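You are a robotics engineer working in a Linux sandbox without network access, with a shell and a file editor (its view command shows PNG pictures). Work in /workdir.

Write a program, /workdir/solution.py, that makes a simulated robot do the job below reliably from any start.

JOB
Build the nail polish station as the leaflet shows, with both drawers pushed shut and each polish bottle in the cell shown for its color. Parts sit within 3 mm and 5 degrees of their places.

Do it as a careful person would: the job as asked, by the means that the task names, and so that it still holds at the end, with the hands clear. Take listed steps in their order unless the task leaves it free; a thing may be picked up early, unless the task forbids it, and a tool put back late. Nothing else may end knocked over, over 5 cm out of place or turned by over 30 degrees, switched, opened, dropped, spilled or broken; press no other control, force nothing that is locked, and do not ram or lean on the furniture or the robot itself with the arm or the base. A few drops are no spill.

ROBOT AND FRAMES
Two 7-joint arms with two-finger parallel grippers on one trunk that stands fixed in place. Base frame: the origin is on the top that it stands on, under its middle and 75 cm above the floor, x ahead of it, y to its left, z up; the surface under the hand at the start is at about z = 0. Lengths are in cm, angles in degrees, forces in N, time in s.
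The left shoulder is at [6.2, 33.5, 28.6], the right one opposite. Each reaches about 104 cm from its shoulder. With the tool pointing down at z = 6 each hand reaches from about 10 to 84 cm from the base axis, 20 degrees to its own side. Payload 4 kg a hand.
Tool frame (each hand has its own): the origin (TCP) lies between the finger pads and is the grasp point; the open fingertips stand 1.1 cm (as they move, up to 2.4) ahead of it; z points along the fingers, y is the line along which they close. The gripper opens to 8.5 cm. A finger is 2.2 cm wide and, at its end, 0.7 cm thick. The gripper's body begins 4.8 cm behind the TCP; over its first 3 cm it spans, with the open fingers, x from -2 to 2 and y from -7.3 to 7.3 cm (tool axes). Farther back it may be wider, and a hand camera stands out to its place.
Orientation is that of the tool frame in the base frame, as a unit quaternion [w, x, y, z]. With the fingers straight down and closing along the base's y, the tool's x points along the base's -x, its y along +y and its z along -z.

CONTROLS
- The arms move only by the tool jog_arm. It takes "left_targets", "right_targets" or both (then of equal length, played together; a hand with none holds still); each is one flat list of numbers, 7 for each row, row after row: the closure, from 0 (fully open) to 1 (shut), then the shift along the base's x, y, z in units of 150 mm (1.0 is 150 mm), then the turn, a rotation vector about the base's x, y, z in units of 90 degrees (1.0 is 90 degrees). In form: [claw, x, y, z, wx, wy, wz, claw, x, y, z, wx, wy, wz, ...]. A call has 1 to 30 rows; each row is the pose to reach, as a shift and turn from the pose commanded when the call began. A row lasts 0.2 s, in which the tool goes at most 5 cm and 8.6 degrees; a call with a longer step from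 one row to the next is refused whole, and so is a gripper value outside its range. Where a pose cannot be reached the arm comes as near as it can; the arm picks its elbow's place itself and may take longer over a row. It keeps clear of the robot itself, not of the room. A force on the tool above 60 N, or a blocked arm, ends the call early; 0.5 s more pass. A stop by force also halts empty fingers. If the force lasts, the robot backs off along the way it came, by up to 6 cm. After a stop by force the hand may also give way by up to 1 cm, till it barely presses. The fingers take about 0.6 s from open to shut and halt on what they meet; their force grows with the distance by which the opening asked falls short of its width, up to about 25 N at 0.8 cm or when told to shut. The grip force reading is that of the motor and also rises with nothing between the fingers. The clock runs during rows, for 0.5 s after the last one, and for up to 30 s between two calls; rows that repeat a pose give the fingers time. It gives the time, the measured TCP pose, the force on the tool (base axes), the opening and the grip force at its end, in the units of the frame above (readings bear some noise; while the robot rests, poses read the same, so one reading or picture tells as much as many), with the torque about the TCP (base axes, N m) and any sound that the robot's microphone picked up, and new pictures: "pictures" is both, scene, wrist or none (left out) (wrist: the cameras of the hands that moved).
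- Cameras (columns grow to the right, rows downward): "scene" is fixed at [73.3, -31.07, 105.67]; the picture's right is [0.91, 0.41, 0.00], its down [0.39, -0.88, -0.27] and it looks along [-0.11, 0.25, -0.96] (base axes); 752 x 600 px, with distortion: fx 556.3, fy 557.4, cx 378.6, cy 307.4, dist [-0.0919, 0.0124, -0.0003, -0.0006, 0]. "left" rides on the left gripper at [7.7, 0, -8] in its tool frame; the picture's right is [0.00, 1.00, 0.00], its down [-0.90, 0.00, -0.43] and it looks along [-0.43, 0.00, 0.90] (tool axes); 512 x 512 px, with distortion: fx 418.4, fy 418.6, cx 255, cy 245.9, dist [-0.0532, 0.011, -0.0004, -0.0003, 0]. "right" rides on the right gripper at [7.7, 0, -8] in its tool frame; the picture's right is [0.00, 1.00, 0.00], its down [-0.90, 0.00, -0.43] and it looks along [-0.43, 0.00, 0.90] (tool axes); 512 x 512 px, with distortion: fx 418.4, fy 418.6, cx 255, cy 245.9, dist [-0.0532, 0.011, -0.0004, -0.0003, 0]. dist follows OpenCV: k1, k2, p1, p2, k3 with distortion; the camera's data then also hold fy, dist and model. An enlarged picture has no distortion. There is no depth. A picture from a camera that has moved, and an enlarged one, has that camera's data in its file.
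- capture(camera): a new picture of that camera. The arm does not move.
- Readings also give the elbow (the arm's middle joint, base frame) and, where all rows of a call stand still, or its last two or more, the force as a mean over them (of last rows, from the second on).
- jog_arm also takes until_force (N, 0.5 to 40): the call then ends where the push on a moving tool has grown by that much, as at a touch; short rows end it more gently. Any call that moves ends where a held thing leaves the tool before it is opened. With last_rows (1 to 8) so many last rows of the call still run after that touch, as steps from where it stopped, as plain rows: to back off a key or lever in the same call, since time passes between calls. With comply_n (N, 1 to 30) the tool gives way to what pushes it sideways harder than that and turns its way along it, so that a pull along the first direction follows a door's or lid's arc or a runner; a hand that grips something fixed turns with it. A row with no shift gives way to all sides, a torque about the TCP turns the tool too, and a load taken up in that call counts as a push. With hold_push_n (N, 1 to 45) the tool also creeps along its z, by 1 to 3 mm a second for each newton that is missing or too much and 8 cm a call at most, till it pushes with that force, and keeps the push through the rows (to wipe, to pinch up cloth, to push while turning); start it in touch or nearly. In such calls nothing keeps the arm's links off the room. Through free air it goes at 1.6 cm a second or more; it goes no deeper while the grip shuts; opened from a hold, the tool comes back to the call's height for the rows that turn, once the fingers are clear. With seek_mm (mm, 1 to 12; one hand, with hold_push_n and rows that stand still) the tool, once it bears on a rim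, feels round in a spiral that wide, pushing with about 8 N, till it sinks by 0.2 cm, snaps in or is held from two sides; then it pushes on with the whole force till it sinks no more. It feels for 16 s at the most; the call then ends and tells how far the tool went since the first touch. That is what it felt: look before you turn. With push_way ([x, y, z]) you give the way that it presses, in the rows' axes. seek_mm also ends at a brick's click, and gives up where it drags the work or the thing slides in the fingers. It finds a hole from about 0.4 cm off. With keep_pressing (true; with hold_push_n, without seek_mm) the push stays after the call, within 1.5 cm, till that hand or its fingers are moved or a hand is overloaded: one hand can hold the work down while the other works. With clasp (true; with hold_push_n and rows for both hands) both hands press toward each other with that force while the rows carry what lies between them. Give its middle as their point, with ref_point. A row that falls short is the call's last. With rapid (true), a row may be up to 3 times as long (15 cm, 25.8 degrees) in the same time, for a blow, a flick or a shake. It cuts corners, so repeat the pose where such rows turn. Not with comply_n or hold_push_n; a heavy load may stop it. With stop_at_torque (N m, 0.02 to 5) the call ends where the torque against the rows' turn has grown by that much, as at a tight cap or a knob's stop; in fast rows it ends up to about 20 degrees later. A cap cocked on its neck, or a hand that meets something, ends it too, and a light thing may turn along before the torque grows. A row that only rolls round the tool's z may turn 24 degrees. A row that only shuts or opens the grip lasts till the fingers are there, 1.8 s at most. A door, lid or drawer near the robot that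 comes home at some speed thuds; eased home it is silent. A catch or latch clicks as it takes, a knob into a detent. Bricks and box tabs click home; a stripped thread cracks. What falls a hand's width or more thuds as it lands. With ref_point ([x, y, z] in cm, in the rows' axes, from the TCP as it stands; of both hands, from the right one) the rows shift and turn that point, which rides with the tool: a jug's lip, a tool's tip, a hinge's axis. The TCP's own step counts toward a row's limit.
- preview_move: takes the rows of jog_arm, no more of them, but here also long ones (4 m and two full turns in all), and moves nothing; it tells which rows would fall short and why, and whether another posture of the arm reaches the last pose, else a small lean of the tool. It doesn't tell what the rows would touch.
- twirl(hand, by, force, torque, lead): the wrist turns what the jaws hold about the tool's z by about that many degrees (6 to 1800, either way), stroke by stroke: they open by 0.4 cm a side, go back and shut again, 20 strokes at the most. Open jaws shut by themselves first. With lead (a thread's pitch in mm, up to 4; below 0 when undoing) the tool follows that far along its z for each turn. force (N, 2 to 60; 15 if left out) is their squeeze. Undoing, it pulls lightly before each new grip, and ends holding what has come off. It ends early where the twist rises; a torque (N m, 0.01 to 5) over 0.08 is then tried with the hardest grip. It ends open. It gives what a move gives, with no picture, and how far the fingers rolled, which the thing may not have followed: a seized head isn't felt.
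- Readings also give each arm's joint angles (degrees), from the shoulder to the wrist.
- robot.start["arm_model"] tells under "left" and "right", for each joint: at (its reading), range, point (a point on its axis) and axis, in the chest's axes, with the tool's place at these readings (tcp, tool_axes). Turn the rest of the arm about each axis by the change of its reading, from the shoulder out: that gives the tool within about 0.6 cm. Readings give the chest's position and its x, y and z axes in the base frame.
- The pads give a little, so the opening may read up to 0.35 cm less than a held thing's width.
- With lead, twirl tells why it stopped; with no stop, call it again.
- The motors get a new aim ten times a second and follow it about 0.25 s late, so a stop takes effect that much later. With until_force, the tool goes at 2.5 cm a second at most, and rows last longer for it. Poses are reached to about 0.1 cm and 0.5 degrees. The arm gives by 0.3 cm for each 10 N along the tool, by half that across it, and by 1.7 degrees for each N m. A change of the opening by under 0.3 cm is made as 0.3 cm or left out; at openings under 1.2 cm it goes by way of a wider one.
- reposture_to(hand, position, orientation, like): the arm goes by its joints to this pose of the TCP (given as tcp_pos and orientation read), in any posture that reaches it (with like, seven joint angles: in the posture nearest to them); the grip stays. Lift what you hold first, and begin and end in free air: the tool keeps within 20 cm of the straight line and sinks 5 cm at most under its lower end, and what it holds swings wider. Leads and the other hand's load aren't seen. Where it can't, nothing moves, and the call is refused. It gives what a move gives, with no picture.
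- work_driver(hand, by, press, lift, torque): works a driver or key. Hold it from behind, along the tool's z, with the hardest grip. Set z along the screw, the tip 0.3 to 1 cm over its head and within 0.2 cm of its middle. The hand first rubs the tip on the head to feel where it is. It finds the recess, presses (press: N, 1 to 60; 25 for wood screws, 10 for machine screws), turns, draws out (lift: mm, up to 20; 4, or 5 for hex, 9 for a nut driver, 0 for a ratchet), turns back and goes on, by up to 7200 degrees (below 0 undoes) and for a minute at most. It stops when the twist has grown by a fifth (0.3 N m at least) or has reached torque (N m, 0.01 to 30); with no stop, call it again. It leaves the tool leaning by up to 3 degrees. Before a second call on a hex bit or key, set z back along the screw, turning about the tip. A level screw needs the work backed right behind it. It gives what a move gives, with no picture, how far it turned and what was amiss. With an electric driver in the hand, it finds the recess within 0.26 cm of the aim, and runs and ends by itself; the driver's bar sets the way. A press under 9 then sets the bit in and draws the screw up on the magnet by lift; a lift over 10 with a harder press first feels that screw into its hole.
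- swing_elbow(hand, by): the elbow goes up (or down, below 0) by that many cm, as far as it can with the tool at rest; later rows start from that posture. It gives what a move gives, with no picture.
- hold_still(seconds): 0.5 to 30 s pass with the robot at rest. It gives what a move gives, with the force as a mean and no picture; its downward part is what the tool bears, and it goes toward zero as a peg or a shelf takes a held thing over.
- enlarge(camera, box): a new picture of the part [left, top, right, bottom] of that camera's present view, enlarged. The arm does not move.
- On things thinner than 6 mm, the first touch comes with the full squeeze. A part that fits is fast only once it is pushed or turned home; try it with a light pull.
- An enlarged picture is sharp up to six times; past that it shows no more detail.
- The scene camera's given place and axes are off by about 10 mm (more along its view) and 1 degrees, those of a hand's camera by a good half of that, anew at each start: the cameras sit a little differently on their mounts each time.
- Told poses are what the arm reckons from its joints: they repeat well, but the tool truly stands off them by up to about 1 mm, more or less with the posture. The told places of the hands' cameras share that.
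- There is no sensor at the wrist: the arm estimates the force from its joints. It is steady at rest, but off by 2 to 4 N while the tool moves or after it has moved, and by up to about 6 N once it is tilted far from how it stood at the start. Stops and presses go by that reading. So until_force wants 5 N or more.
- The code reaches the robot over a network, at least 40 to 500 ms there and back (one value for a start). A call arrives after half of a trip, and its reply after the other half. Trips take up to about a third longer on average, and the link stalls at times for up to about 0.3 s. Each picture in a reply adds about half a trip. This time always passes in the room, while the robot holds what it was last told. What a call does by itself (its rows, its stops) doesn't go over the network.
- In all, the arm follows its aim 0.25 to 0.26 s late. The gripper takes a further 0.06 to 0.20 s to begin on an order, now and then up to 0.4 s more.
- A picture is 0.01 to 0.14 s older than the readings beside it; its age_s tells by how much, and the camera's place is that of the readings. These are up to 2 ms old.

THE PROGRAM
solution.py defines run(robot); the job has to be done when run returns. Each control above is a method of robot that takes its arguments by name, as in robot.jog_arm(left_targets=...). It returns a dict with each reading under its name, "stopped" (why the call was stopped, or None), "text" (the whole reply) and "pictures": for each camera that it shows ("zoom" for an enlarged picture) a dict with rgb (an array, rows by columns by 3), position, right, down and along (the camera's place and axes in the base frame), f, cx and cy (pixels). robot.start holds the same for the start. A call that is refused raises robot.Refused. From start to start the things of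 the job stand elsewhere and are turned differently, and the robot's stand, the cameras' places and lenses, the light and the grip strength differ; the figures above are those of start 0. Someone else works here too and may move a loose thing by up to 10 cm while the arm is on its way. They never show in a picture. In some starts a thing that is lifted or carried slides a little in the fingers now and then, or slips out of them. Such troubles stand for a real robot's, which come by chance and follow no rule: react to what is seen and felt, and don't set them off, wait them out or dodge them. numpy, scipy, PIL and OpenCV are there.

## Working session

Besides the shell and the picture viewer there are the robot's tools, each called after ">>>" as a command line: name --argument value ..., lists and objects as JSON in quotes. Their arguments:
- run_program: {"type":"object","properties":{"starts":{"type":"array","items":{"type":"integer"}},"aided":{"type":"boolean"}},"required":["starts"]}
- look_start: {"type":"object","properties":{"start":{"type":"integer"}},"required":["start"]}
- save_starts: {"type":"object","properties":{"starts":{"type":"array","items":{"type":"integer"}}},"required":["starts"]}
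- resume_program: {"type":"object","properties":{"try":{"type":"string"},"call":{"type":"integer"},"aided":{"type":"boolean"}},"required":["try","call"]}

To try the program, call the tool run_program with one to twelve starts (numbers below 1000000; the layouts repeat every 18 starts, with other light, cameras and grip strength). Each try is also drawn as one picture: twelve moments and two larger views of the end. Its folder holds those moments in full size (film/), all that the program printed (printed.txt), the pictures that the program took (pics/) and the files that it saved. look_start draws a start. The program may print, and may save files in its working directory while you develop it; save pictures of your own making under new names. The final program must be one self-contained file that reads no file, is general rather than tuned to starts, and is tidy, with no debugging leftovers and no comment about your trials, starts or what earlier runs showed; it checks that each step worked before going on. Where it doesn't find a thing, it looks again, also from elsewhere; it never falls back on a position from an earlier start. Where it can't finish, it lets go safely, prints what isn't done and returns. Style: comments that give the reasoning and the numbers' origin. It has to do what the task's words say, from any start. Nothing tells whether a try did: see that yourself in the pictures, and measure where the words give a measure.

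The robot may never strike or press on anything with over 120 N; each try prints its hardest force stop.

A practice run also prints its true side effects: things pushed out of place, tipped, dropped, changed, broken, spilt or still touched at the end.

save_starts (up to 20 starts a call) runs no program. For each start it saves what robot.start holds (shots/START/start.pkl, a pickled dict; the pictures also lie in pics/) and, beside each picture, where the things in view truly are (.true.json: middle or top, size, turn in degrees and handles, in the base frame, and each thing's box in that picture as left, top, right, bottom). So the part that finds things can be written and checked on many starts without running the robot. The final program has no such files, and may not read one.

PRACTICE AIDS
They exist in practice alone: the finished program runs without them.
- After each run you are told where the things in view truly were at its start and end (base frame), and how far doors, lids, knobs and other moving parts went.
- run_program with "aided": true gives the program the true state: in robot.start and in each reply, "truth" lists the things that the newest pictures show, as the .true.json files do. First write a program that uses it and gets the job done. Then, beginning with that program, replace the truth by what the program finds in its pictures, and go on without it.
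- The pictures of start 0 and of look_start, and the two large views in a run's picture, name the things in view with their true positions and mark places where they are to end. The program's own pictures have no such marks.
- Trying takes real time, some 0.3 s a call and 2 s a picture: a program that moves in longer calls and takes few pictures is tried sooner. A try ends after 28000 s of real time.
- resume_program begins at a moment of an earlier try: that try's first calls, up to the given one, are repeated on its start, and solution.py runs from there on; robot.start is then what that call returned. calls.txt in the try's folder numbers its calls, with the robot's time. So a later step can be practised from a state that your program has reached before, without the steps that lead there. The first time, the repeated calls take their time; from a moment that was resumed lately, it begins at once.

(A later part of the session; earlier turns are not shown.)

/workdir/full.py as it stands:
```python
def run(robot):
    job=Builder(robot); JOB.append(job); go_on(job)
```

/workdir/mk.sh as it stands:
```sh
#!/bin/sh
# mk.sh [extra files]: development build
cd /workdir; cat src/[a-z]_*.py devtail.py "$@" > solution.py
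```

```bash
cd /workdir && cat src/j_handle.py
```

```text
# --------------------------------------------------------------------------
# Taking a thing, seeing how it sits in the fingers, and putting it down.
# --------------------------------------------------------------------------

TOUCH = 8.0             # N: twice the error of the force reading, and half of what slides a part in the grip
PADS = shift(0, 0, 1.4)     # the middle of the pads' contact, in the tool frame
SEATED = 0.2            # cm: half of the shallowest seat, the tray's, and over twice the cameras' error
# Near and wide searches, with their spacing: for a thing nudged on the table, and one that slid between the pads.
NUDGES = [(moves(x=(far, far / 7), y=(far, far / 7), rz=(3 * far, 0.9 * far)), far / 6) for far in (0.8, 2.0)]
SLIDES = [(moves(x=(far, far / 10), z=(far, far / 10), ry=(10 * far, 1.2 * far)), far / 8) for far in (0.7, 2.0)]
# If a part doesn't go in where the cameras say, they may be off by this much.
GUESSES = [shift(x, y) for x, y in ((0, 0), (0, 0), (0, 0), (0.1, 0), (-0.1, 0), (0, 0.1), (0, -0.1))]


def placed(anchor, poses):
    """Poses given in an anchor's frame; without an anchor they are in the robot's already."""
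    return anchor.pose @ poses if anchor else poses


def off_by(part, goal):
    """How far the farthest corner of the part is from where it belongs: sideways, and up or down."""
    spots = [(0, 0, 0), (0, 0, 4)] if part.shape is BOTTLE else box_points(part.shape.boxes, 100)
    miss = apply(part.pose, spots) - apply(goal, spots)
    return np.linalg.norm(miss[:, :2], axis=1).max(), max(miss[:, 2], key=abs)


def set_down_ways(poses):
    return np.array([[raised(pose, 5), raised(pose, 1.5), pose] for pose in poses]).reshape(-1, 3, 4, 4)


class Handler(Planner):
    """Moves things with one hand while the other one's camera watches."""

    def grasp(self, thing, anchor, ways, planner):
        """Take hold of the thing as the planner says, so that it can go one of the ways (in the anchor's frame)."""
        for _ in range(6):
            plan = planner(thing, placed(anchor, ways))
            if plan is None:
                raise NoGrip(thing, placed(anchor, ways))
            hand, grip = plan.hand, plan.grip
            if hand.held is thing:
                return plan
            TRACE('plan', thing, [], hand.name, to_vector(grip.tool), plan.cost)  # DEV
            # An elbow may stray from its planned place, hence twice the usual room.
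            if self.body(self.other(hand)).from_body(plan.pick) < 2 * ARMS_APART:
                self.park(self.other(hand))
            hand.set_gap(grip.opening)
            self.travel(hand, backed(plan.start @ grip.tool, HOVER))
            if self.approach(plan, thing):
                break
        else:
            raise Trouble(f'the {thing.name} is never where it was last seen')
        if not self.close_on(hand, thing, grip):
            thing.lose()
            raise Trouble(f'the fingers missed the {thing.name}')
        return plan

    def close_on(self, hand, thing, grip):
        """Shut the fingers. If they don't halt at the thing's width, open them again and draw back."""
        hand.set_gap(0)
        TRACE('grip', thing, [], hand.gap, grip.width)  # DEV
        if abs(hand.gap - grip.width) > min(0.4, grip.width / 2):
            self.let_go(hand, grip.opening)
            return False
        thing.sit_in(None)
        hand.held, hand.grip, hand.slip, hand.in_hand = thing, grip, np.eye(4), inverse(grip.tool)
        return True

    def lift(self, thing, anchor, ways, planner):
        """Pick the thing up, unless a hand has it already. Returns the plan."""
        held = self.hand_with(thing)
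        plan = self.grasp(thing, anchor, ways, planner)
        if not held:
            self.move(plan.hand, raised(plan.hand.tool, HOVER), 1.5)
            FUMBLE(self, plan.hand)  # DEV
        return plan

    def hand_over(self, thing, ways):
        """Take a thing as it lies, and pass it to the other hand in a grip that suits one of the ways."""
        plan = self.lift(thing, None, ways, self.plan_handover)
        giver, taker, (place, twin, grip) = plan.hand, self.other(plan.hand), plan.way
        TRACE('meeting', thing, [], to_vector(place), to_vector(grip.tool))  # DEV
        self.travel(giver, place)
        taker.set_gap(grip.opening)
        self.travel(taker, backed(place @ giver.in_hand @ twin @ grip.tool, STAND_OFF))
        for back in (HOVER, HOVER / 3):
            self.measure(giver, None)
            # The arms disagree by up to 3 mm, so the taker goes by its own camera.
            thing.believe(thing.pose, (0.3, 0.3, 0.3, 0.7, 0.7, 0.7))
            track([self.picture(taker)], thing, [], self.things)
            target = thing.pose @ twin @ grip.tool
            if room_between(giver.grip, grip, inverse(giver.tool) @ target) < 0.4:
                self.move(taker, backed(taker.tool, STAND_OFF - back))
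                raise Trouble(f'the {thing.name} has turned in the fingers')
            self.move(taker, backed(target, back), 1.5)
        taker.line(target, 0.5, until_force=TOUCH)
        TRACE('meet', thing, [self.picture(taker)], step_between(taker.tool, target), taker.reading('wrist_force'))  # DEV
        taken = self.close_on(taker, thing, grip)
        if taken:
            giver.held = None
            giver.set_gap(giver.grip.opening)
        free = giver if taken else taker
        free.line(backed(place if taken else target, STAND_OFF), 1.5)
        self.park(free)
        if not taken:
            raise Trouble(f'the {taker.name} hand missed the {thing.name}')

    def approach(self, plan, thing):
        """Bring the open fingers round the thing, looking on the way. False if the plan no longer holds."""
        hand, grip = plan.hand, plan.grip
        if not self.table_unchanged():
            return False
        for back in (0,) if thing.holder else (HOVER / 3, 0):
            if not self.refit(hand, thing):
                self.move(hand, backed(plan.start @ grip.tool, HOVER))
                self.locate(thing)
                return False
            thing.seat = thing.seat @ min(twins(thing.shape, np.eye(4)),
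                                          key=lambda spin: apart(thing.pose @ spin, plan.start)[1])
            distance, angle = apart(thing.pose, plan.start)
            TRACE('approach', thing, [], distance, angle)  # DEV
            if distance > 0.8 or angle > 6:
                self.move(hand, backed(plan.start @ grip.tool, HOVER))
                return False
            target = thing.pose @ grip.tool
            if back or thing.holder:
                self.move(hand, backed(target, HOVER / 3), 1.5)
        if stopped := hand.line(target, 0.5, until_force=TOUCH):
            TRACE('bump', thing, [], stopped)  # DEV
            if apart(hand.tool, target)[0] > 0.5:
                self.move(hand, backed(hand.tool, HOVER))
                raise Trouble(f'the fingers met something on the way to the {thing.name}')
        return True

    def table_unchanged(self):
        """Someone else may move things. Check the loose ones, and find again those that are gone."""
        view = self.picture()
        for thing in self.loose() + [self.base]:
            if thing.shape is BOTTLE:
                axis = apply(thing.pose, [(0, 0, z) for z in np.arange(1, 6.6, 0.5)])
                pixels = view.project(axis)
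                screens = [(other.pose, other.shape.boxes) for other in self.standing(thing)] + view.blockers
                seen = view.inside(pixels, 1) & ~np.any([hidden(axis, view.pose[:3, 3], *screen, 0.5)
                                                         for screen in screens], axis=0)
                column, row = np.round(pixels[seen]).astype(int).T
                gone = seen.sum() > 8 and coloured(view, thing.name.split()[0])[row, column].mean() < 0.3
            else:
                share, count = support(view, thing, self.things, 0.4)
                gone = count > 120 and share < 0.5
            if gone:
                TRACE('gone', thing, [view])  # DEV
                self.locate(thing)
                return False
        return True

    def refit(self, hand, thing):
        """Fit a thing in the hand's picture. Returns whether it is there."""
        view = self.picture(hand)
        if thing.shape is BOTTLE and thing.pose[2, 3] > TRAY_TOP:       # up in the tray, where nothing rolls away
            thing.believe(thing.pose, (0.3, 0.3, 0.3, 3, 3, 0.1))
            return track([view], thing, NUDGES, self.things) > 0.6
        if thing.shape is BOTTLE:
            found = self.find_bottle(view, thing, within=7)
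            TRACE('refit', thing, [view], found)  # DEV
            return found
        return self.settle([view], thing.holder or thing, 1.2) and support(view, thing, self.things, 0.15)[0] > 0.4

    def watch(self, plan, thing, way, unlike=None):
        """Put the other hand's camera where it will see the thing go along the way, if asked unlike a view."""
        outline = thing.shape.points[::12] if len(thing.shape.points) else box_points(thing.shape.boxes, 2)
        points = np.r_[apply(way[-2], outline), apply(raised(way[-2], 3), outline)]

        def merit(eye):
            sight = unit((points.mean(axis=0) - eye)[:2])
            if unlike:
                return -0.8 * abs(sight @ unit(unlike.pose[:2, 2]))
            if thing.shape in (TRAY, DRAWER):       # what these go into shows from the front only
                return 0.6 * sight @ way[-1][:2, 1]
            # The working hand's own camera looks along its pads, so the view across them adds most.
            return (0.8 if thing.shape in PLATES else 0.2) * abs(sight @ plan.place.tools[-1][:2, 1])

        watcher, busy = self.other(plan.hand), [self.body(plan.hand), plan.place]
        if not self.go_and_see(watcher, self.viewpoints(watcher, points, (32, 45, 58), (26, 34), busy, merit, [thing])):
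            self.park(watcher)

    def move(self, hand, target, pace=3.0):
        if stopped := hand.line(target, pace):
            raise Trouble(f'the {hand.name} arm was stopped: {stopped}')

    def carry(self, hand, pose, pace=1.5):
        """Move the held thing straight to a pose."""
        self.move(hand, pose @ inverse(hand.in_hand), pace)

    def side_view(self, hand, things):
        """A close picture of things by the hand: from the other hand, or failing that the scene camera."""
        watcher, points = self.other(hand), np.concatenate([thing.corners for thing in things])
        x, y, depth = apply(inverse(watcher.tool @ CAMERA), points.mean(axis=0))
        return self.close_up(watcher if depth < 45 and max(abs(x), abs(y)) < 0.5 * depth else None, points)

    def both_views(self, hand, things):
        return [self.picture(hand), self.side_view(hand, things)]

    def third_view(self, plan, anchor, way):
        """A picture from yet another side. One camera alone judges distance only to 2 mm or so."""
        part = plan.hand.held
        self.watch(plan, part, anchor.pose @ way, unlike=self.side_view(plan.hand, [part, anchor]))
        view = self.side_view(plan.hand, [part, anchor])
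        self.watch(plan, part, anchor.pose @ way)
        return view

    def fit_anchor(self, views, anchor):
        """Fit an anchor that may have been nudged. It also ties the other cameras to the first."""
        self.base.pose = levelled(self.base.pose, 0)
        anchor.believe(anchor.pose, (0.3, 0.3, 0.15, 0.3, 0.3, 1))
        track(views, anchor, NUDGES, self.things)

    def confirm(self, views, thing, least):
        """Raise Trouble unless that share of the thing's edges is where it should be, in each view that shows it."""
        shares, counts = np.array([support(view, thing, self.things, 0.08) for view in views]).T
        TRACE('confirm', thing, [], shares, counts)  # DEV
        if counts.max() < 15 or np.any(shares[counts >= min(counts.max(), 30)] < least):
            raise Trouble(f'the {thing.name} is not where it should show in the pictures')

    def measure(self, hand, anchor, more_views=()):
        """See where the held thing and the anchor truly are."""
        part, anchors = hand.held, [anchor] if anchor else []
        part.pose = hand.tool @ hand.in_hand
        views = [*self.both_views(hand, [part, *anchors]), *more_views]
        if anchor:
            self.fit_anchor(views, anchor)
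        # Between flat pads a thing can only slide and swivel; the rest is the cameras' error.
        wobble = 1.5 if part.shape not in PLATES else 0.4 if hand.grip.width < 1 else 5.0
        pads = Thing('pads', Shape([]), hand.tool @ PADS @ hand.slip, (0.3, 0.06, 0.3, wobble, 3, wobble))
        part.sit_in(pads, inverse(hand.grip.tool @ PADS))
        track(views, pads, SLIDES, self.things, anchors)
        part.sit_in(None)
        slip = to_vector(inverse(hand.tool @ PADS) @ pads.pose)
        TRACE('measure', part, views, slip, to_vector(inverse(views[1].mount.prior) @ views[1].mount.pose), things=[part, *anchors])  # DEV
        self.confirm(views, part, 0.5)
        hand.slip = from_vector(slip * (1, 0, 1, 0, 1, 0))
        hand.in_hand = inverse(hand.tool) @ part.pose
        if anchor:
            self.confirm(views, anchor, 0.55)

    def let_go(self, hand, opening):
        hand.set_gap(opening)
        if hand.held:
            hand.held.pose, hand.held = hand.tool @ hand.in_hand, None
        self.move(hand, backed(hand.tool, RETREAT), 1.0)

    def lower(self, hand, goal, extra=0.25, weave=0.0):
        """Lower the held thing onto the goal till it touches, if asked circling a little to ease a jam."""
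        tool = goal @ inverse(hand.in_hand)
        above = max(hand.tool[2, 3] - tool[2, 3] - 0.15, 0)
        heights = np.linspace(above, -extra, 24 if weave else min(int(above / 0.3) + 3, 29))
        stopped = hand.glide([shift(weave * np.cos(0.8 * k), weave * np.sin(0.8 * k), height) @ tool
                              for k, height in enumerate(heights)] + [raised(tool, -extra)], until_force=TOUCH + 20 * weave)
        TRACE('lower', hand.held, [], weave, hand.tool[2, 3] - tool[2, 3], hand.reading('wrist_force'), stopped and stopped[:60])  # DEV

    def feed(self, hand, mouth, end):
        """Lead a held plate 4 mm into its slot or grooves: the corner at one end first, then the other.

        The fits leave 0.5 mm a side, no more than arm and cameras are off. With the plate aslant, each
        corner has only its sideways place to find, and weaving by 1.5 mm on the way down finds that.
        """
        length, weave = hand.held.shape.size[0], 0.15 * np.sin(np.arange(1, 25) * np.pi / 4)
        corner = shift(end * length / 2)

        def tool(along, aside, height, rise, swing):
            """The leading corner shifted; the other one raised, and swung aside, about it."""
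            return (mouth @ shift(end * along, aside, height) @ corner @ turn('z', np.degrees(swing / length))
                    @ turn('y', end * np.degrees(rise / length)) @ inverse(hand.in_hand @ corner))

        # The first corner comes in short of its end, and is then pushed up to it to make room for the second.
        first = [tool(-0.13, aside, height, 0.8, 0) for aside, height in zip(weave, np.linspace(0.15, -0.4, 24))]
        second = [tool(0.07, 0, -0.4, rise, swing) for swing, rise in zip(weave, np.linspace(0.6, 0, 24))]
        for poses in ([tool(-0.13, 0, 0.25, 0.8, 0)] * 3 + first, [tool(0.07, 0, -0.4, 0.7, 0)] * 3 + second):
            stopped = hand.glide(poses, until_force=1.5 * TOUCH)
            TRACE('feed', hand.held, [], end, to_vector(inverse(mouth) @ hand.tool @ hand.in_hand), hand.reading('wrist_force'), stopped and stopped[:20])  # DEV
            if stopped:
                break

    def bring(self, part, anchor, ways):
        """Fetch a part to the beginning of one of the ways. Returns the plan and that way."""
        plan = self.lift(part, anchor, ways, self.plan)
        hand, way = plan.hand, ways[plan.way]
        self.travel(hand, placed(anchor, way[0]) @ inverse(hand.in_hand))
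        self.watch(plan, part, placed(anchor, way))
        self.measure(hand, anchor)
        self.carry(hand, placed(anchor, way[0]))
        checkpoint(self, 'over ' + part.name)  # DEV
        return plan, way

    def insert(self, part, anchor, seat, depth, clear):
        """Put a part into its seat in the anchor, depth below the rim. It comes in clear cm over the seat."""
        ways = np.array([[raised(twin, clear), raised(twin, depth), twin] for twin in twins(part.shape, seat)])
        plan, way = self.bring(part, anchor, ways)
        hand, seat = plan.hand, way[-1]
        near_end = 1 if hand.grip.tool[0, 3] > 0 else -1
        for attempt, guess in enumerate(GUESSES):
            self.carry(hand, raised(anchor.pose @ seat, depth + 0.8), 0.8)
            # The tray hides the base from the camera of the hand that holds it.
            self.measure(hand, anchor, [self.third_view(plan, anchor, way)] if part.shape is TRAY or attempt > 1 else [])
            goal = anchor.pose @ seat @ guess
            if part.shape in PLATES:
                self.feed(hand, raised(goal, depth), near_end * (-1) ** attempt)
            else:
                self.carry(hand, raised(goal, depth + 0.4))
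                self.lower(hand, goal)
            if self.sink(hand, anchor, seat, depth):
                self.let_go(hand, hand.grip.opening)
                return self.verify(hand, part, anchor, seat)
            self.move(hand, raised(hand.tool, max((anchor.pose @ seat - part.pose)[2, 3] + depth + 0.8, 0.5)), 0.5)
        raise Trouble(f'the {part.name} does not go in')

    def sink(self, hand, anchor, seat, depth):
        """If the held part has got past the rim, lower it the rest of the way. Returns whether it is down."""
        for weave in (0, 0.1, 0.2, None):
            self.measure(hand, anchor)
            aside, high = off_by(hand.held, anchor.pose @ seat)
            TRACE('home', hand.held, [], aside, high, to_vector(inverse(anchor.pose @ seat) @ hand.held.pose))  # DEV
            if weave is None or not SEATED < high < depth - 0.12:
                return abs(high) <= SEATED and aside < 0.5
            self.lower(hand, anchor.pose @ seat, weave=weave)

    def verify(self, hand, part, anchor, seat):
        """See whether the part that was let go sits in its seat, and count it to the anchor if so."""
        part.sit_in(None, anchor.pose @ seat)
        views = self.both_views(hand, [part, anchor])
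        self.fit_anchor(views, anchor)
        part.believe(anchor.pose @ seat, (0.2, 0.2, 0.3, 2, 2, 1))
        track(views, part, SLIDES, self.things, [anchor])
        aside, high = off_by(part, anchor.pose @ seat)
        TRACE('verify', part, views, aside, high, to_vector(inverse(anchor.pose @ seat) @ part.pose), things=[part, anchor])  # DEV
        self.confirm(views, anchor, 0.65)
        self.confirm(views, part, 0.72)
        if aside > 0.45 or abs(high) > 0.27:
            raise Trouble(f'the {part.name} does not sit in its place')
        part.sit_in(anchor, seat)

    def set_down(self, thing, poses):
        """Put a thing on the table or the mat, at one of the poses."""
        plan, (_, above, pose) = self.bring(thing, None, set_down_ways(poses))
        hand = plan.hand
        self.carry(hand, above)
        self.measure(hand, None)
        self.lower(hand, pose, 0.5)
        self.let_go(hand, hand.grip.opening)
        if not self.refit(hand, thing):
            self.locate(thing)

    def lay_down(self, hand):
        """However a thing sits in the fingers: lower it onto a free spot till it touches, and let go."""
        thing, attitude = hand.held, make_pose((0, 0, 0), hand.tool[:3, :3])
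        for spot, spin in itertools.product(self.free_spots(thing), (0, 45, -45, 90, -90, 180)):
            above = spot @ shift(0, 0, thing.radius + 8) @ turn('z', spin) @ attitude
            if self.route(hand, above) and hand.chain.solve(spot @ shift(0, 0, 3) @ turn('z', spin) @ attitude)[1] > 0:
                self.travel(hand, above)
                hand.nudge((0, 0, -thing.radius - 8), 0.8, until_force=TOUCH)
                self.let_go(hand, hand.grip.opening)
                return thing.lose()
        raise Trouble(f'there is no place to lay the {thing.name}')
```

```bash
cd /workdir && cat src/k_build.py; cat dv.py dbg.py ed.py cat.py
```

```text
# --------------------------------------------------------------------------
# The leaflet's steps.
# --------------------------------------------------------------------------

SLOT_FLOOR = 0.8
# The middle panel goes in first: the base can be dragged by it.
PANEL_SEATS = {side: shift(*SHORT_SLOTS[k], SLOT_FLOOR) @ turn('z', 90)
               for side, k in (('middle', 1), ('left', 0), ('right', 2))}
TRAY_SEAT = shift(0, 0.6, 5.8)
DRAWER_SEATS = [shift(x, 0.26, BASE_TOP) for x in (-4.4, 4.4)]
CELLS = {colour: shift(x, y, WELL_FLOOR)
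         for y, row in ((1.1, ('teal', 'blue', 'purple', 'pink')), (-3.1, ('red', 'orange', 'yellow', 'green')))
         for colour, x in zip(row, (-6.35, -2.1, 2.1, 6.35))}
MIRROR_SEAT = shift(0, MIRROR_SLOT_Y, 1.5)


def drawn_out(seat, by):
    """A drawer drawn out, its front raised so that its back edge rides on the base and clears the tray."""
    return seat @ shift(0, 5 - by, 0) @ turn('x', -1.5) @ shift(0, -5, 0)


def is_shut(drawer):
    return any(drawer.seat is seat for seat in DRAWER_SEATS)


def drawer_way(seat):
    """From over the tray's height down to the opening, and in till the hand nears the tray."""
    return np.array([[raised(drawn_out(seat, 11.3), 9.5), drawn_out(seat, 11.3), drawn_out(seat, 5.7)]])


class Builder(Handler):
    """Does the leaflet's steps in their order, and sorts things out after a mishap."""

    def __init__(self, robot):
        super().__init__(robot)
        self.dragged = self.inspected = False

    def steps(self):
        """For each step: what it is, whether it is done, and the function that does it."""
        def put(what, part, anchor, seat, depth, clear):
            return what, part.holder is anchor, functools.partial(self.insert, part, anchor, seat, depth, clear)

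        yield 'finding the parts', self.surveyed, self.survey
        if not self.surveyed:
            return
        base, tray, plates = self.base, self.tray, self.plates
        in_base, in_well = BASE_TOP - SLOT_FLOOR, TRAY_TOP - WELL_FLOOR
        # The last figure lifts each part over all that is in the station by then.
        for (side, seat), panel in zip(PANEL_SEATS.items(), plates):
            yield put(f'the {side} panel', panel, base, seat, in_base, 6.5)
            if side == 'middle':
                yield 'room for the drawers', self.dragged, functools.partial(self.drag_base, panel)
        yield put('the long panel', plates[3], base, shift(0, LONG_SLOT_Y, SLOT_FLOOR), in_base, 6.5)
        yield put('the tray', tray, base, TRAY_SEAT, 0.4, 4.5)
        for count, which in enumerate(('first', 'second')):
            yield f'the {which} drawer', sum(map(is_shut, self.drawers)) > count, self.next_drawer
        yield put('the long divider', plates[4], tray, shift(0, GROOVE_Y, WELL_FLOOR), in_well, 6.5)
        for side, divider, x in zip(('left', 'middle', 'right'), plates[5:], GROOVES_X):
            yield put(f'the {side} divider', divider, tray, shift(x, GROOVE_Y, WELL_FLOOR) @ turn('z', 90), in_well, 6.5)
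        for colour, cell in CELLS.items():
            yield put(f'the {colour} bottle', self.bottles[colour], tray, cell, in_well, 8.5)
        yield put('the mirror', plates[8], tray, MIRROR_SEAT, TRAY_TOP - MIRROR_SEAT[2, 3], 8.0)
        yield 'the last look', self.inspected, self.inspect

    def undone(self):
        return [(what, step) for what, done, step in self.steps() if not done]

    def build(self):
        """Always do the first step that isn't done, till all are or one has failed too often."""
        mishap, mishaps, streak = None, collections.Counter(), 0
        while self.undone():
            what, step = self.undone()[0]
            if mishaps[what] == (10 if self.surveyed else 3):
                return
            try:
                if isinstance(mishap, NoGrip):
                    self.make_room(mishap.thing, mishap.ways)
                elif mishap and self.surveyed:
                    self.recover(afresh=streak % 3 == 0)
                step()
                mishap, streak = None, 0
                checkpoint(self, what)  # DEV
            except Trouble as trouble:
                print(f'{what}: {trouble}')
                TRACE('trouble', None, [self.picture()], str(trouble), things=self.things[-1:])  # DEV
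                checkpoint(self, 'trouble')  # DEV
                mishap, streak = trouble, streak + 1 if any(hand.held for hand in self.hands) else 0
                mishaps[what] += 1

    def inspect(self):
        self.inspected = True

    def finish(self):
        """Leave nothing in the fingers, and the hands clear."""
        for hand in self.hands:
            try:
                if hand.held:
                    self.lay_down(hand)
                self.park(hand)
            except Trouble as trouble:
                print(trouble)

    def recover(self, afresh):
        """Get the hands clear, and find out anew where things are. afresh: also put down what they hold."""
        for hand in self.hands:
            if hand.held:
                hand.set_gap(0)
                if hand.gap < 0.15:     # the thinnest part reads 0.4
                    hand.held.pose = hand.tool @ hand.in_hand
                    hand.held.lose()
                    hand.held = None
            if hand.tool[2, 3] < 20:
                hand.line(raised(hand.tool, 8), 1.0)
        for hand in self.hands:
            if hand.held and (afresh or abs(hand.gap - hand.grip.width) > 0.6):
                self.lay_down(hand)
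        for thing in [self.base] + [thing for thing in self.things if thing.lost]:
            self.locate(thing)

    def make_room(self, thing, ways):
        """Find a way round a thing that no single grip takes along the ways."""
        loose, hand = [other for other in self.loose() if other is not thing], self.hand_with(thing)
        plan = not hand and lean_of(thing.pose) < 30 and self.plan(thing, ways, loose)
        if not plan and thing.shape not in (TRAY, DRAWER):
            if self.plan_handover(thing, ways):
                return self.hand_over(thing, ways)
            plan = not hand and self.plan_handover(thing, ways, loose)
        if plan:        # it would work but for some loose thing: move the one that is most in the way
            outline = box_points(thing.shape.boxes, 0.8)
            swept = np.concatenate([apply(pose, outline) for pose in ways[0]])
            self.put_aside(min(loose, key=lambda other: min(plan.pick.from_things([other]), plan.place.from_things([other]),
                                                            box_distance(swept, other.pose, other.shape.boxes).min())))
        elif hand:
            self.lay_down(hand)
            self.locate(thing)
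        else:
            self.put_aside(thing)

    def put_aside(self, thing):
        """Move a thing to a free spot, the same way up."""
        if thing.shape is BOTTLE and lean_of(thing.pose) > 45:
            rests = [lying(0, 0, 0, 0) @ turn('z', roll) for roll in (0, 180)]
        elif thing.shape in PLATES:
            rests = [shift(0, 0, thing.shape.size[1] / 2 + 0.3) @ turn('x', roll) @ shift(*-thing.shape.middle) for roll in (90, -90)]
        else:
            rests = [np.eye(4)]
        self.set_down(thing, [spot @ turn('z', spin) @ rest for spot in self.free_spots(thing)
                              for spin in range(0, 360, 30) for rest in rests])

    def drag_base(self, panel):
        """If something stands where the drawers have to go in, drag the base by a panel to where nothing does."""
        def meets(pose, boxes, thing, margin):
            points = apply(thing.pose, box_points(thing.shape.boxes, 2))
            return box_distance(points, pose, boxes).min() < margin

        start, near = self.base.pose, [thing for thing in self.standing(self.base, panel)
                                       if np.linalg.norm(thing.middle - self.base.middle) < thing.radius + 35]
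        stay = [thing for thing in near if thing not in self.plates[:4] and thing.shape not in (TRAY, DRAWER)]
        options = []
        for move in moves(x=(10, 2), y=(10, 2), rz=(45, 15)):
            distance, angle = apart(np.eye(4), move)
            options.append((distance + angle / 6, start @ move))
        least, way = np.inf, None
        for effort, pose in sorted(options, key=lambda option: option[0]):
            if effort >= least:
                break
            # Moving a bottle away counts as much as a long drag.
            cost = effort + sum(12 if thing.shape is BOTTLE else np.inf for thing in stay if meets(pose, LANES, thing, 0.2))
            if cost < least and effort < 1:
                least = cost
            elif cost < least and self.within_table(pose[:3, 3]) > 8:
                poses = between(start, pose, 2)
                if (not any(meets(step, BASE.boxes, thing, 1.0) for step in poses[1:] for thing in near)
                        and self.plan_drag(panel, poses @ panel.seat)):
                    least, way = cost, poses @ panel.seat
        TRACE('drag', panel, [], least)  # DEV
        if way is None:
            self.dragged = True
            return
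        seat = panel.seat
        plan = self.grasp(panel, None, way, self.plan_drag)
        self.watch(plan, panel, way)
        stopped = plan.hand.line(way[-1] @ plan.grip.tool, 0.6, until_force=20)
        TRACE('dragged', panel, [], to_vector(inverse(way[0]) @ way[-1]), plan.hand.reading('wrist_force'), stopped)  # DEV
        self.let_go(plan.hand, plan.grip.opening)
        self.base.pose = levelled(panel.pose @ inverse(seat), 0)
        self.verify(plan.hand, panel, self.base, seat)
        if stopped:
            raise Trouble('the base met something as it was dragged')
        self.dragged = True

    def plan_drag(self, panel, way):
        """The best Plan to take a panel where it stands, and lead it along the way. None if there is none."""
        best, grips = None, GRIPS[panel.shape]
        if apart(panel.pose, way[0])[0] > 1:
            raise Trouble('the base has moved')
        tools = np.array([[backed(way[0] @ grip.tool, HOVER), *(way @ grip.tool), backed(way[-1] @ grip.tool, RETREAT)]
                          for grip in grips])
        for hand in self.hands:
            joints, costs = self.postures(hand, tools)
            cost, i, body = self.roomiest(hand, tools, joints, costs + [grip.cost for grip in grips], grips[0].opening,
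                                          self.standing(panel), best.cost if best else np.inf)
            if body:
                best = Plan(hand, grips[i], panel.pose, 0, body, body, cost)
        return best

    def next_drawer(self):
        """Put in whichever drawer is easiest, into whichever opening is free, and push it shut."""
        seated = [drawer for drawer in self.drawers if drawer.holder]
        if all(map(is_shut, seated)):
            seats = [seat for seat in DRAWER_SEATS if all(drawer.seat[0, 3] * seat[0, 3] < 0 for drawer in seated)]
            drawers = [drawer for drawer in self.drawers if self.hand_with(drawer)] or \
                      [drawer for drawer in self.drawers if not drawer.holder]

            def cost(pair):
                plan = self.plan(pair[0], self.base.pose @ drawer_way(pair[1]))
                return plan.cost if plan else np.inf
            self.slide_in(*min(itertools.product(drawers, seats), key=cost))
        self.push_shut(next(drawer for drawer in self.drawers if drawer.holder and not is_shut(drawer)))

    def slide_in(self, drawer, seat):
        """Set a drawer into its opening, far enough for it to rest there."""
        plan, way = self.bring(drawer, self.base, drawer_way(seat))
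        hand, (_, before, within) = plan.hand, way
        self.carry(hand, raised(self.base.pose @ before, 0.5))
        for attempt, aside in enumerate((0, 0, 0.15, -0.15, 0.3, -0.3)):      # the opening leaves 0.1 a side
            self.measure(hand, self.base, [self.third_view(plan, self.base, way)] if attempt == 1 else [])
            # Aimed a hair low, its back edge is sure to lie on the base.
            aim, out = shift(aside, 0, -0.08), None
            self.carry(hand, self.base.pose @ aim @ before)
            try:
                out = self.feel_in(hand, seat, aim @ drawn_out(seat, 8.3))      # 1.3 cm in between the panels
                if out > -8.9:
                    out = self.feel_in(hand, seat, aim @ within)
            finally:
                if out is None or out < -7:     # it must not stay half under the tray
                    self.carry(hand, raised(self.base.pose @ before, 0.3), 0.5)
            if out >= -7:
                self.let_go(hand, hand.grip.opening)
                return drawer.sit_in(self.base, seat @ shift(0, out))
        raise Trouble('the drawer does not go in')

    def feel_in(self, hand, seat, goal):
        """Slide the held drawer toward a pose in the base, till it meets something. Returns its y from the seat."""
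        way = inverse(self.base.pose) @ hand.tool @ hand.in_hand
        stopped = hand.nudge(self.base.pose[:3, 1] * (goal[1, 3] - way[1, 3]), 0.3, until_force=TOUCH)
        self.measure(hand, self.base)
        TRACE('enter', hand.held, [], to_vector(inverse(self.base.pose @ goal) @ hand.held.pose), hand.reading('wrist_force'), stopped)  # DEV
        return (inverse(self.base.pose @ seat) @ hand.held.pose)[1, 3]

    def push_shut(self, drawer):
        """Push on a drawer's knob with the edge of the shut fingers."""
        seat = min(DRAWER_SEATS, key=lambda seat: apart(seat, drawer.seat)[0])
        out = (inverse(seat) @ drawer.seat)[1, 3]
        # The hand is wider than the fingers, so it leans out to keep off the tray.
        pushes = [backed(shift(0, -6.5, 1.5) @ turn('z', -90) @ turn('y', lean) @ shift(1.1) @ turn('z', flip) @ DOWN,
                         fingertip(0)) for lean in (10, 20, 30) for flip in (0, 180)]
        stages = [shift(0, out - 1.2, 7), shift(0, out - 1.2), shift(0, 0.35)]
        runs = np.array([[seat @ stage @ push for stage in stages] for push in pushes])
        options = []
        for hand in self.hands:
            joints, costs = self.postures(hand, self.base.pose @ runs)
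            costs += np.abs(joints[:, 0] - hand.joints).max(axis=1) / 200
            cost, index, _ = self.roomiest(hand, self.base.pose @ runs, joints, costs, 0.0, self.standing(drawer), np.inf)
            options.append((cost, index, hand))
        cost, index, hand = min(options, key=lambda option: option[0])
        TRACE('push', drawer, [], cost, index, hand.name)  # DEV
        if index is None:
            raise Trouble('no hand can get at the knob of the drawer')
        above, behind, shut = runs[index]
        hand.set_gap(0)
        self.travel(hand, self.base.pose @ above)
        self.move(hand, self.base.pose @ behind, 1.5)
        # Aimed well past shut, the push ends by touch. Much more force than that would shove the station.
        stopped = hand.line(self.base.pose @ shift(0, 0.5) @ shut, 0.5, until_force=TOUCH)
        reached = hand.tool @ inverse(pushes[index])    # the drawer is at least this far in
        TRACE('pushed', drawer, [], to_vector(inverse(self.base.pose @ shut) @ hand.tool), hand.reading('wrist_force'), stopped)  # DEV
        self.move(hand, self.base.pose @ seat @ shift(0, -3, 3) @ pushes[index], 1.5)
        hand.set_gap(FULL_GAP)
        drawer.seat = seat.copy()
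        views = self.both_views(hand, [self.base])
        self.fit_anchor(views, self.base)
        # Measured against the station as it stands now, since a drawer that jams takes the station along.
        out = (inverse(self.base.pose @ seat) @ reached)[1, 3]
        TRACE('shut', drawer, views, out, brass(views[0], self.base.pose @ seat), things=[self.base])  # DEV
        if out < -0.45 or brass(views[0], self.base.pose @ seat) < 0.2:
            drawer.seat = seat @ shift(0, min(out, 0) - 1)
            raise Trouble('the drawer is not shut yet')
        drawer.seat = seat


def run(robot):
    builder = Builder(robot)
    JOB.append(builder)  # DEV
    builder.build()
    builder.finish()
    if undone := builder.undone():
        print('Not done:', ', '.join(what for what, _ in undone))
# offline: sources + devtail in one namespace
import glob, sys
for _f in sorted(glob.glob('/workdir/src/[a-z]_*.py'))+['/workdir/devtail.py']: exec(compile(open(_f).read(),_f,'exec'))
def TRACE(*a,**k): pass
import json
from PIL import Image
def pic(run,name,mount=None,cast=1.0):
    d=json.load(open(f'runs/{run}/pics/{name}.json')); d['rgb']=np.array(Image.open(f'runs/{run}/pics/{name}.png'))[...,:3]
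    return View(d,mount or Estimate(np.eye(4),(1,1,2,1,1,1)),cast)
exec(open('dv.py').read())
def why(body,things):
    points,radii=body.points(0.6,10); n=len(points)//len(body.tools); out=[]
    k=np.argmin(points[:,2]-radii); out.append(((points[:,2]-radii)[k],'table',k))
    for t in things:
        d=box_distance(points,t.pose,t.shape.boxes)-radii; k=d.argmin(); out.append((d[k],t.name,k))
    return ['%s %.2f pose%d at %s'%(nm,d,k//n,np.round(apply(inverse(body.tools[k//n]),points[k]),1)) for d,nm,k in sorted(out)[:2]]
def sub(f,a,b):
    f='/workdir/src/'+f if '/' not in f else f
    s=open(f).read(); assert s.count(a)==1,(f,a[:60],s.count(a)); open(f,'w').write(s.replace(a,b))
def between_marks(f,a,b,new):
    f='/workdir/src/'+f if '/' not in f else f
    s=open(f).read(); assert s.count(a)==1,(f,a,s.count(a)); i=s.index(a); j=s.index(b,i) if b else len(s); open(f,'w').write(s[:i]+new+s[j:])
import sys
from PIL import Image
f=sys.argv[1:]; ims=[Image.open(n) for n in f]
W=1536 if len(ims)>2 else 1024
sc=0.75 if len(ims)>2 else 1
ims=[i.resize((int(i.width*sc),int(i.height*sc))) for i in ims]
x=y=h=0; pos=[]
for i in ims:
    if x+i.width>W and x: x=0;y+=h;h=0
    pos.append((x,y)); x+=i.width; h=max(h,i.height)
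o=Image.new('RGB',(max(p[0]+i.width for p,i in zip(pos,ims)),y+h))
for p,i in zip(pos,ims): o.paste(i,p)
o.save('/workdir/v/a.jpg',quality=88)
```

```bash
cd /workdir && ./mk.sh full.py && python -c "import ast;ast.parse(open('solution.py').read())" && nproc && free -g && rm -rf src_029 && cp -r src src_029
```

```text
2
               total        used        free      shared  buff/cache   available
Mem:               3           0           3           0           0           3
Swap:              0           0           0
```

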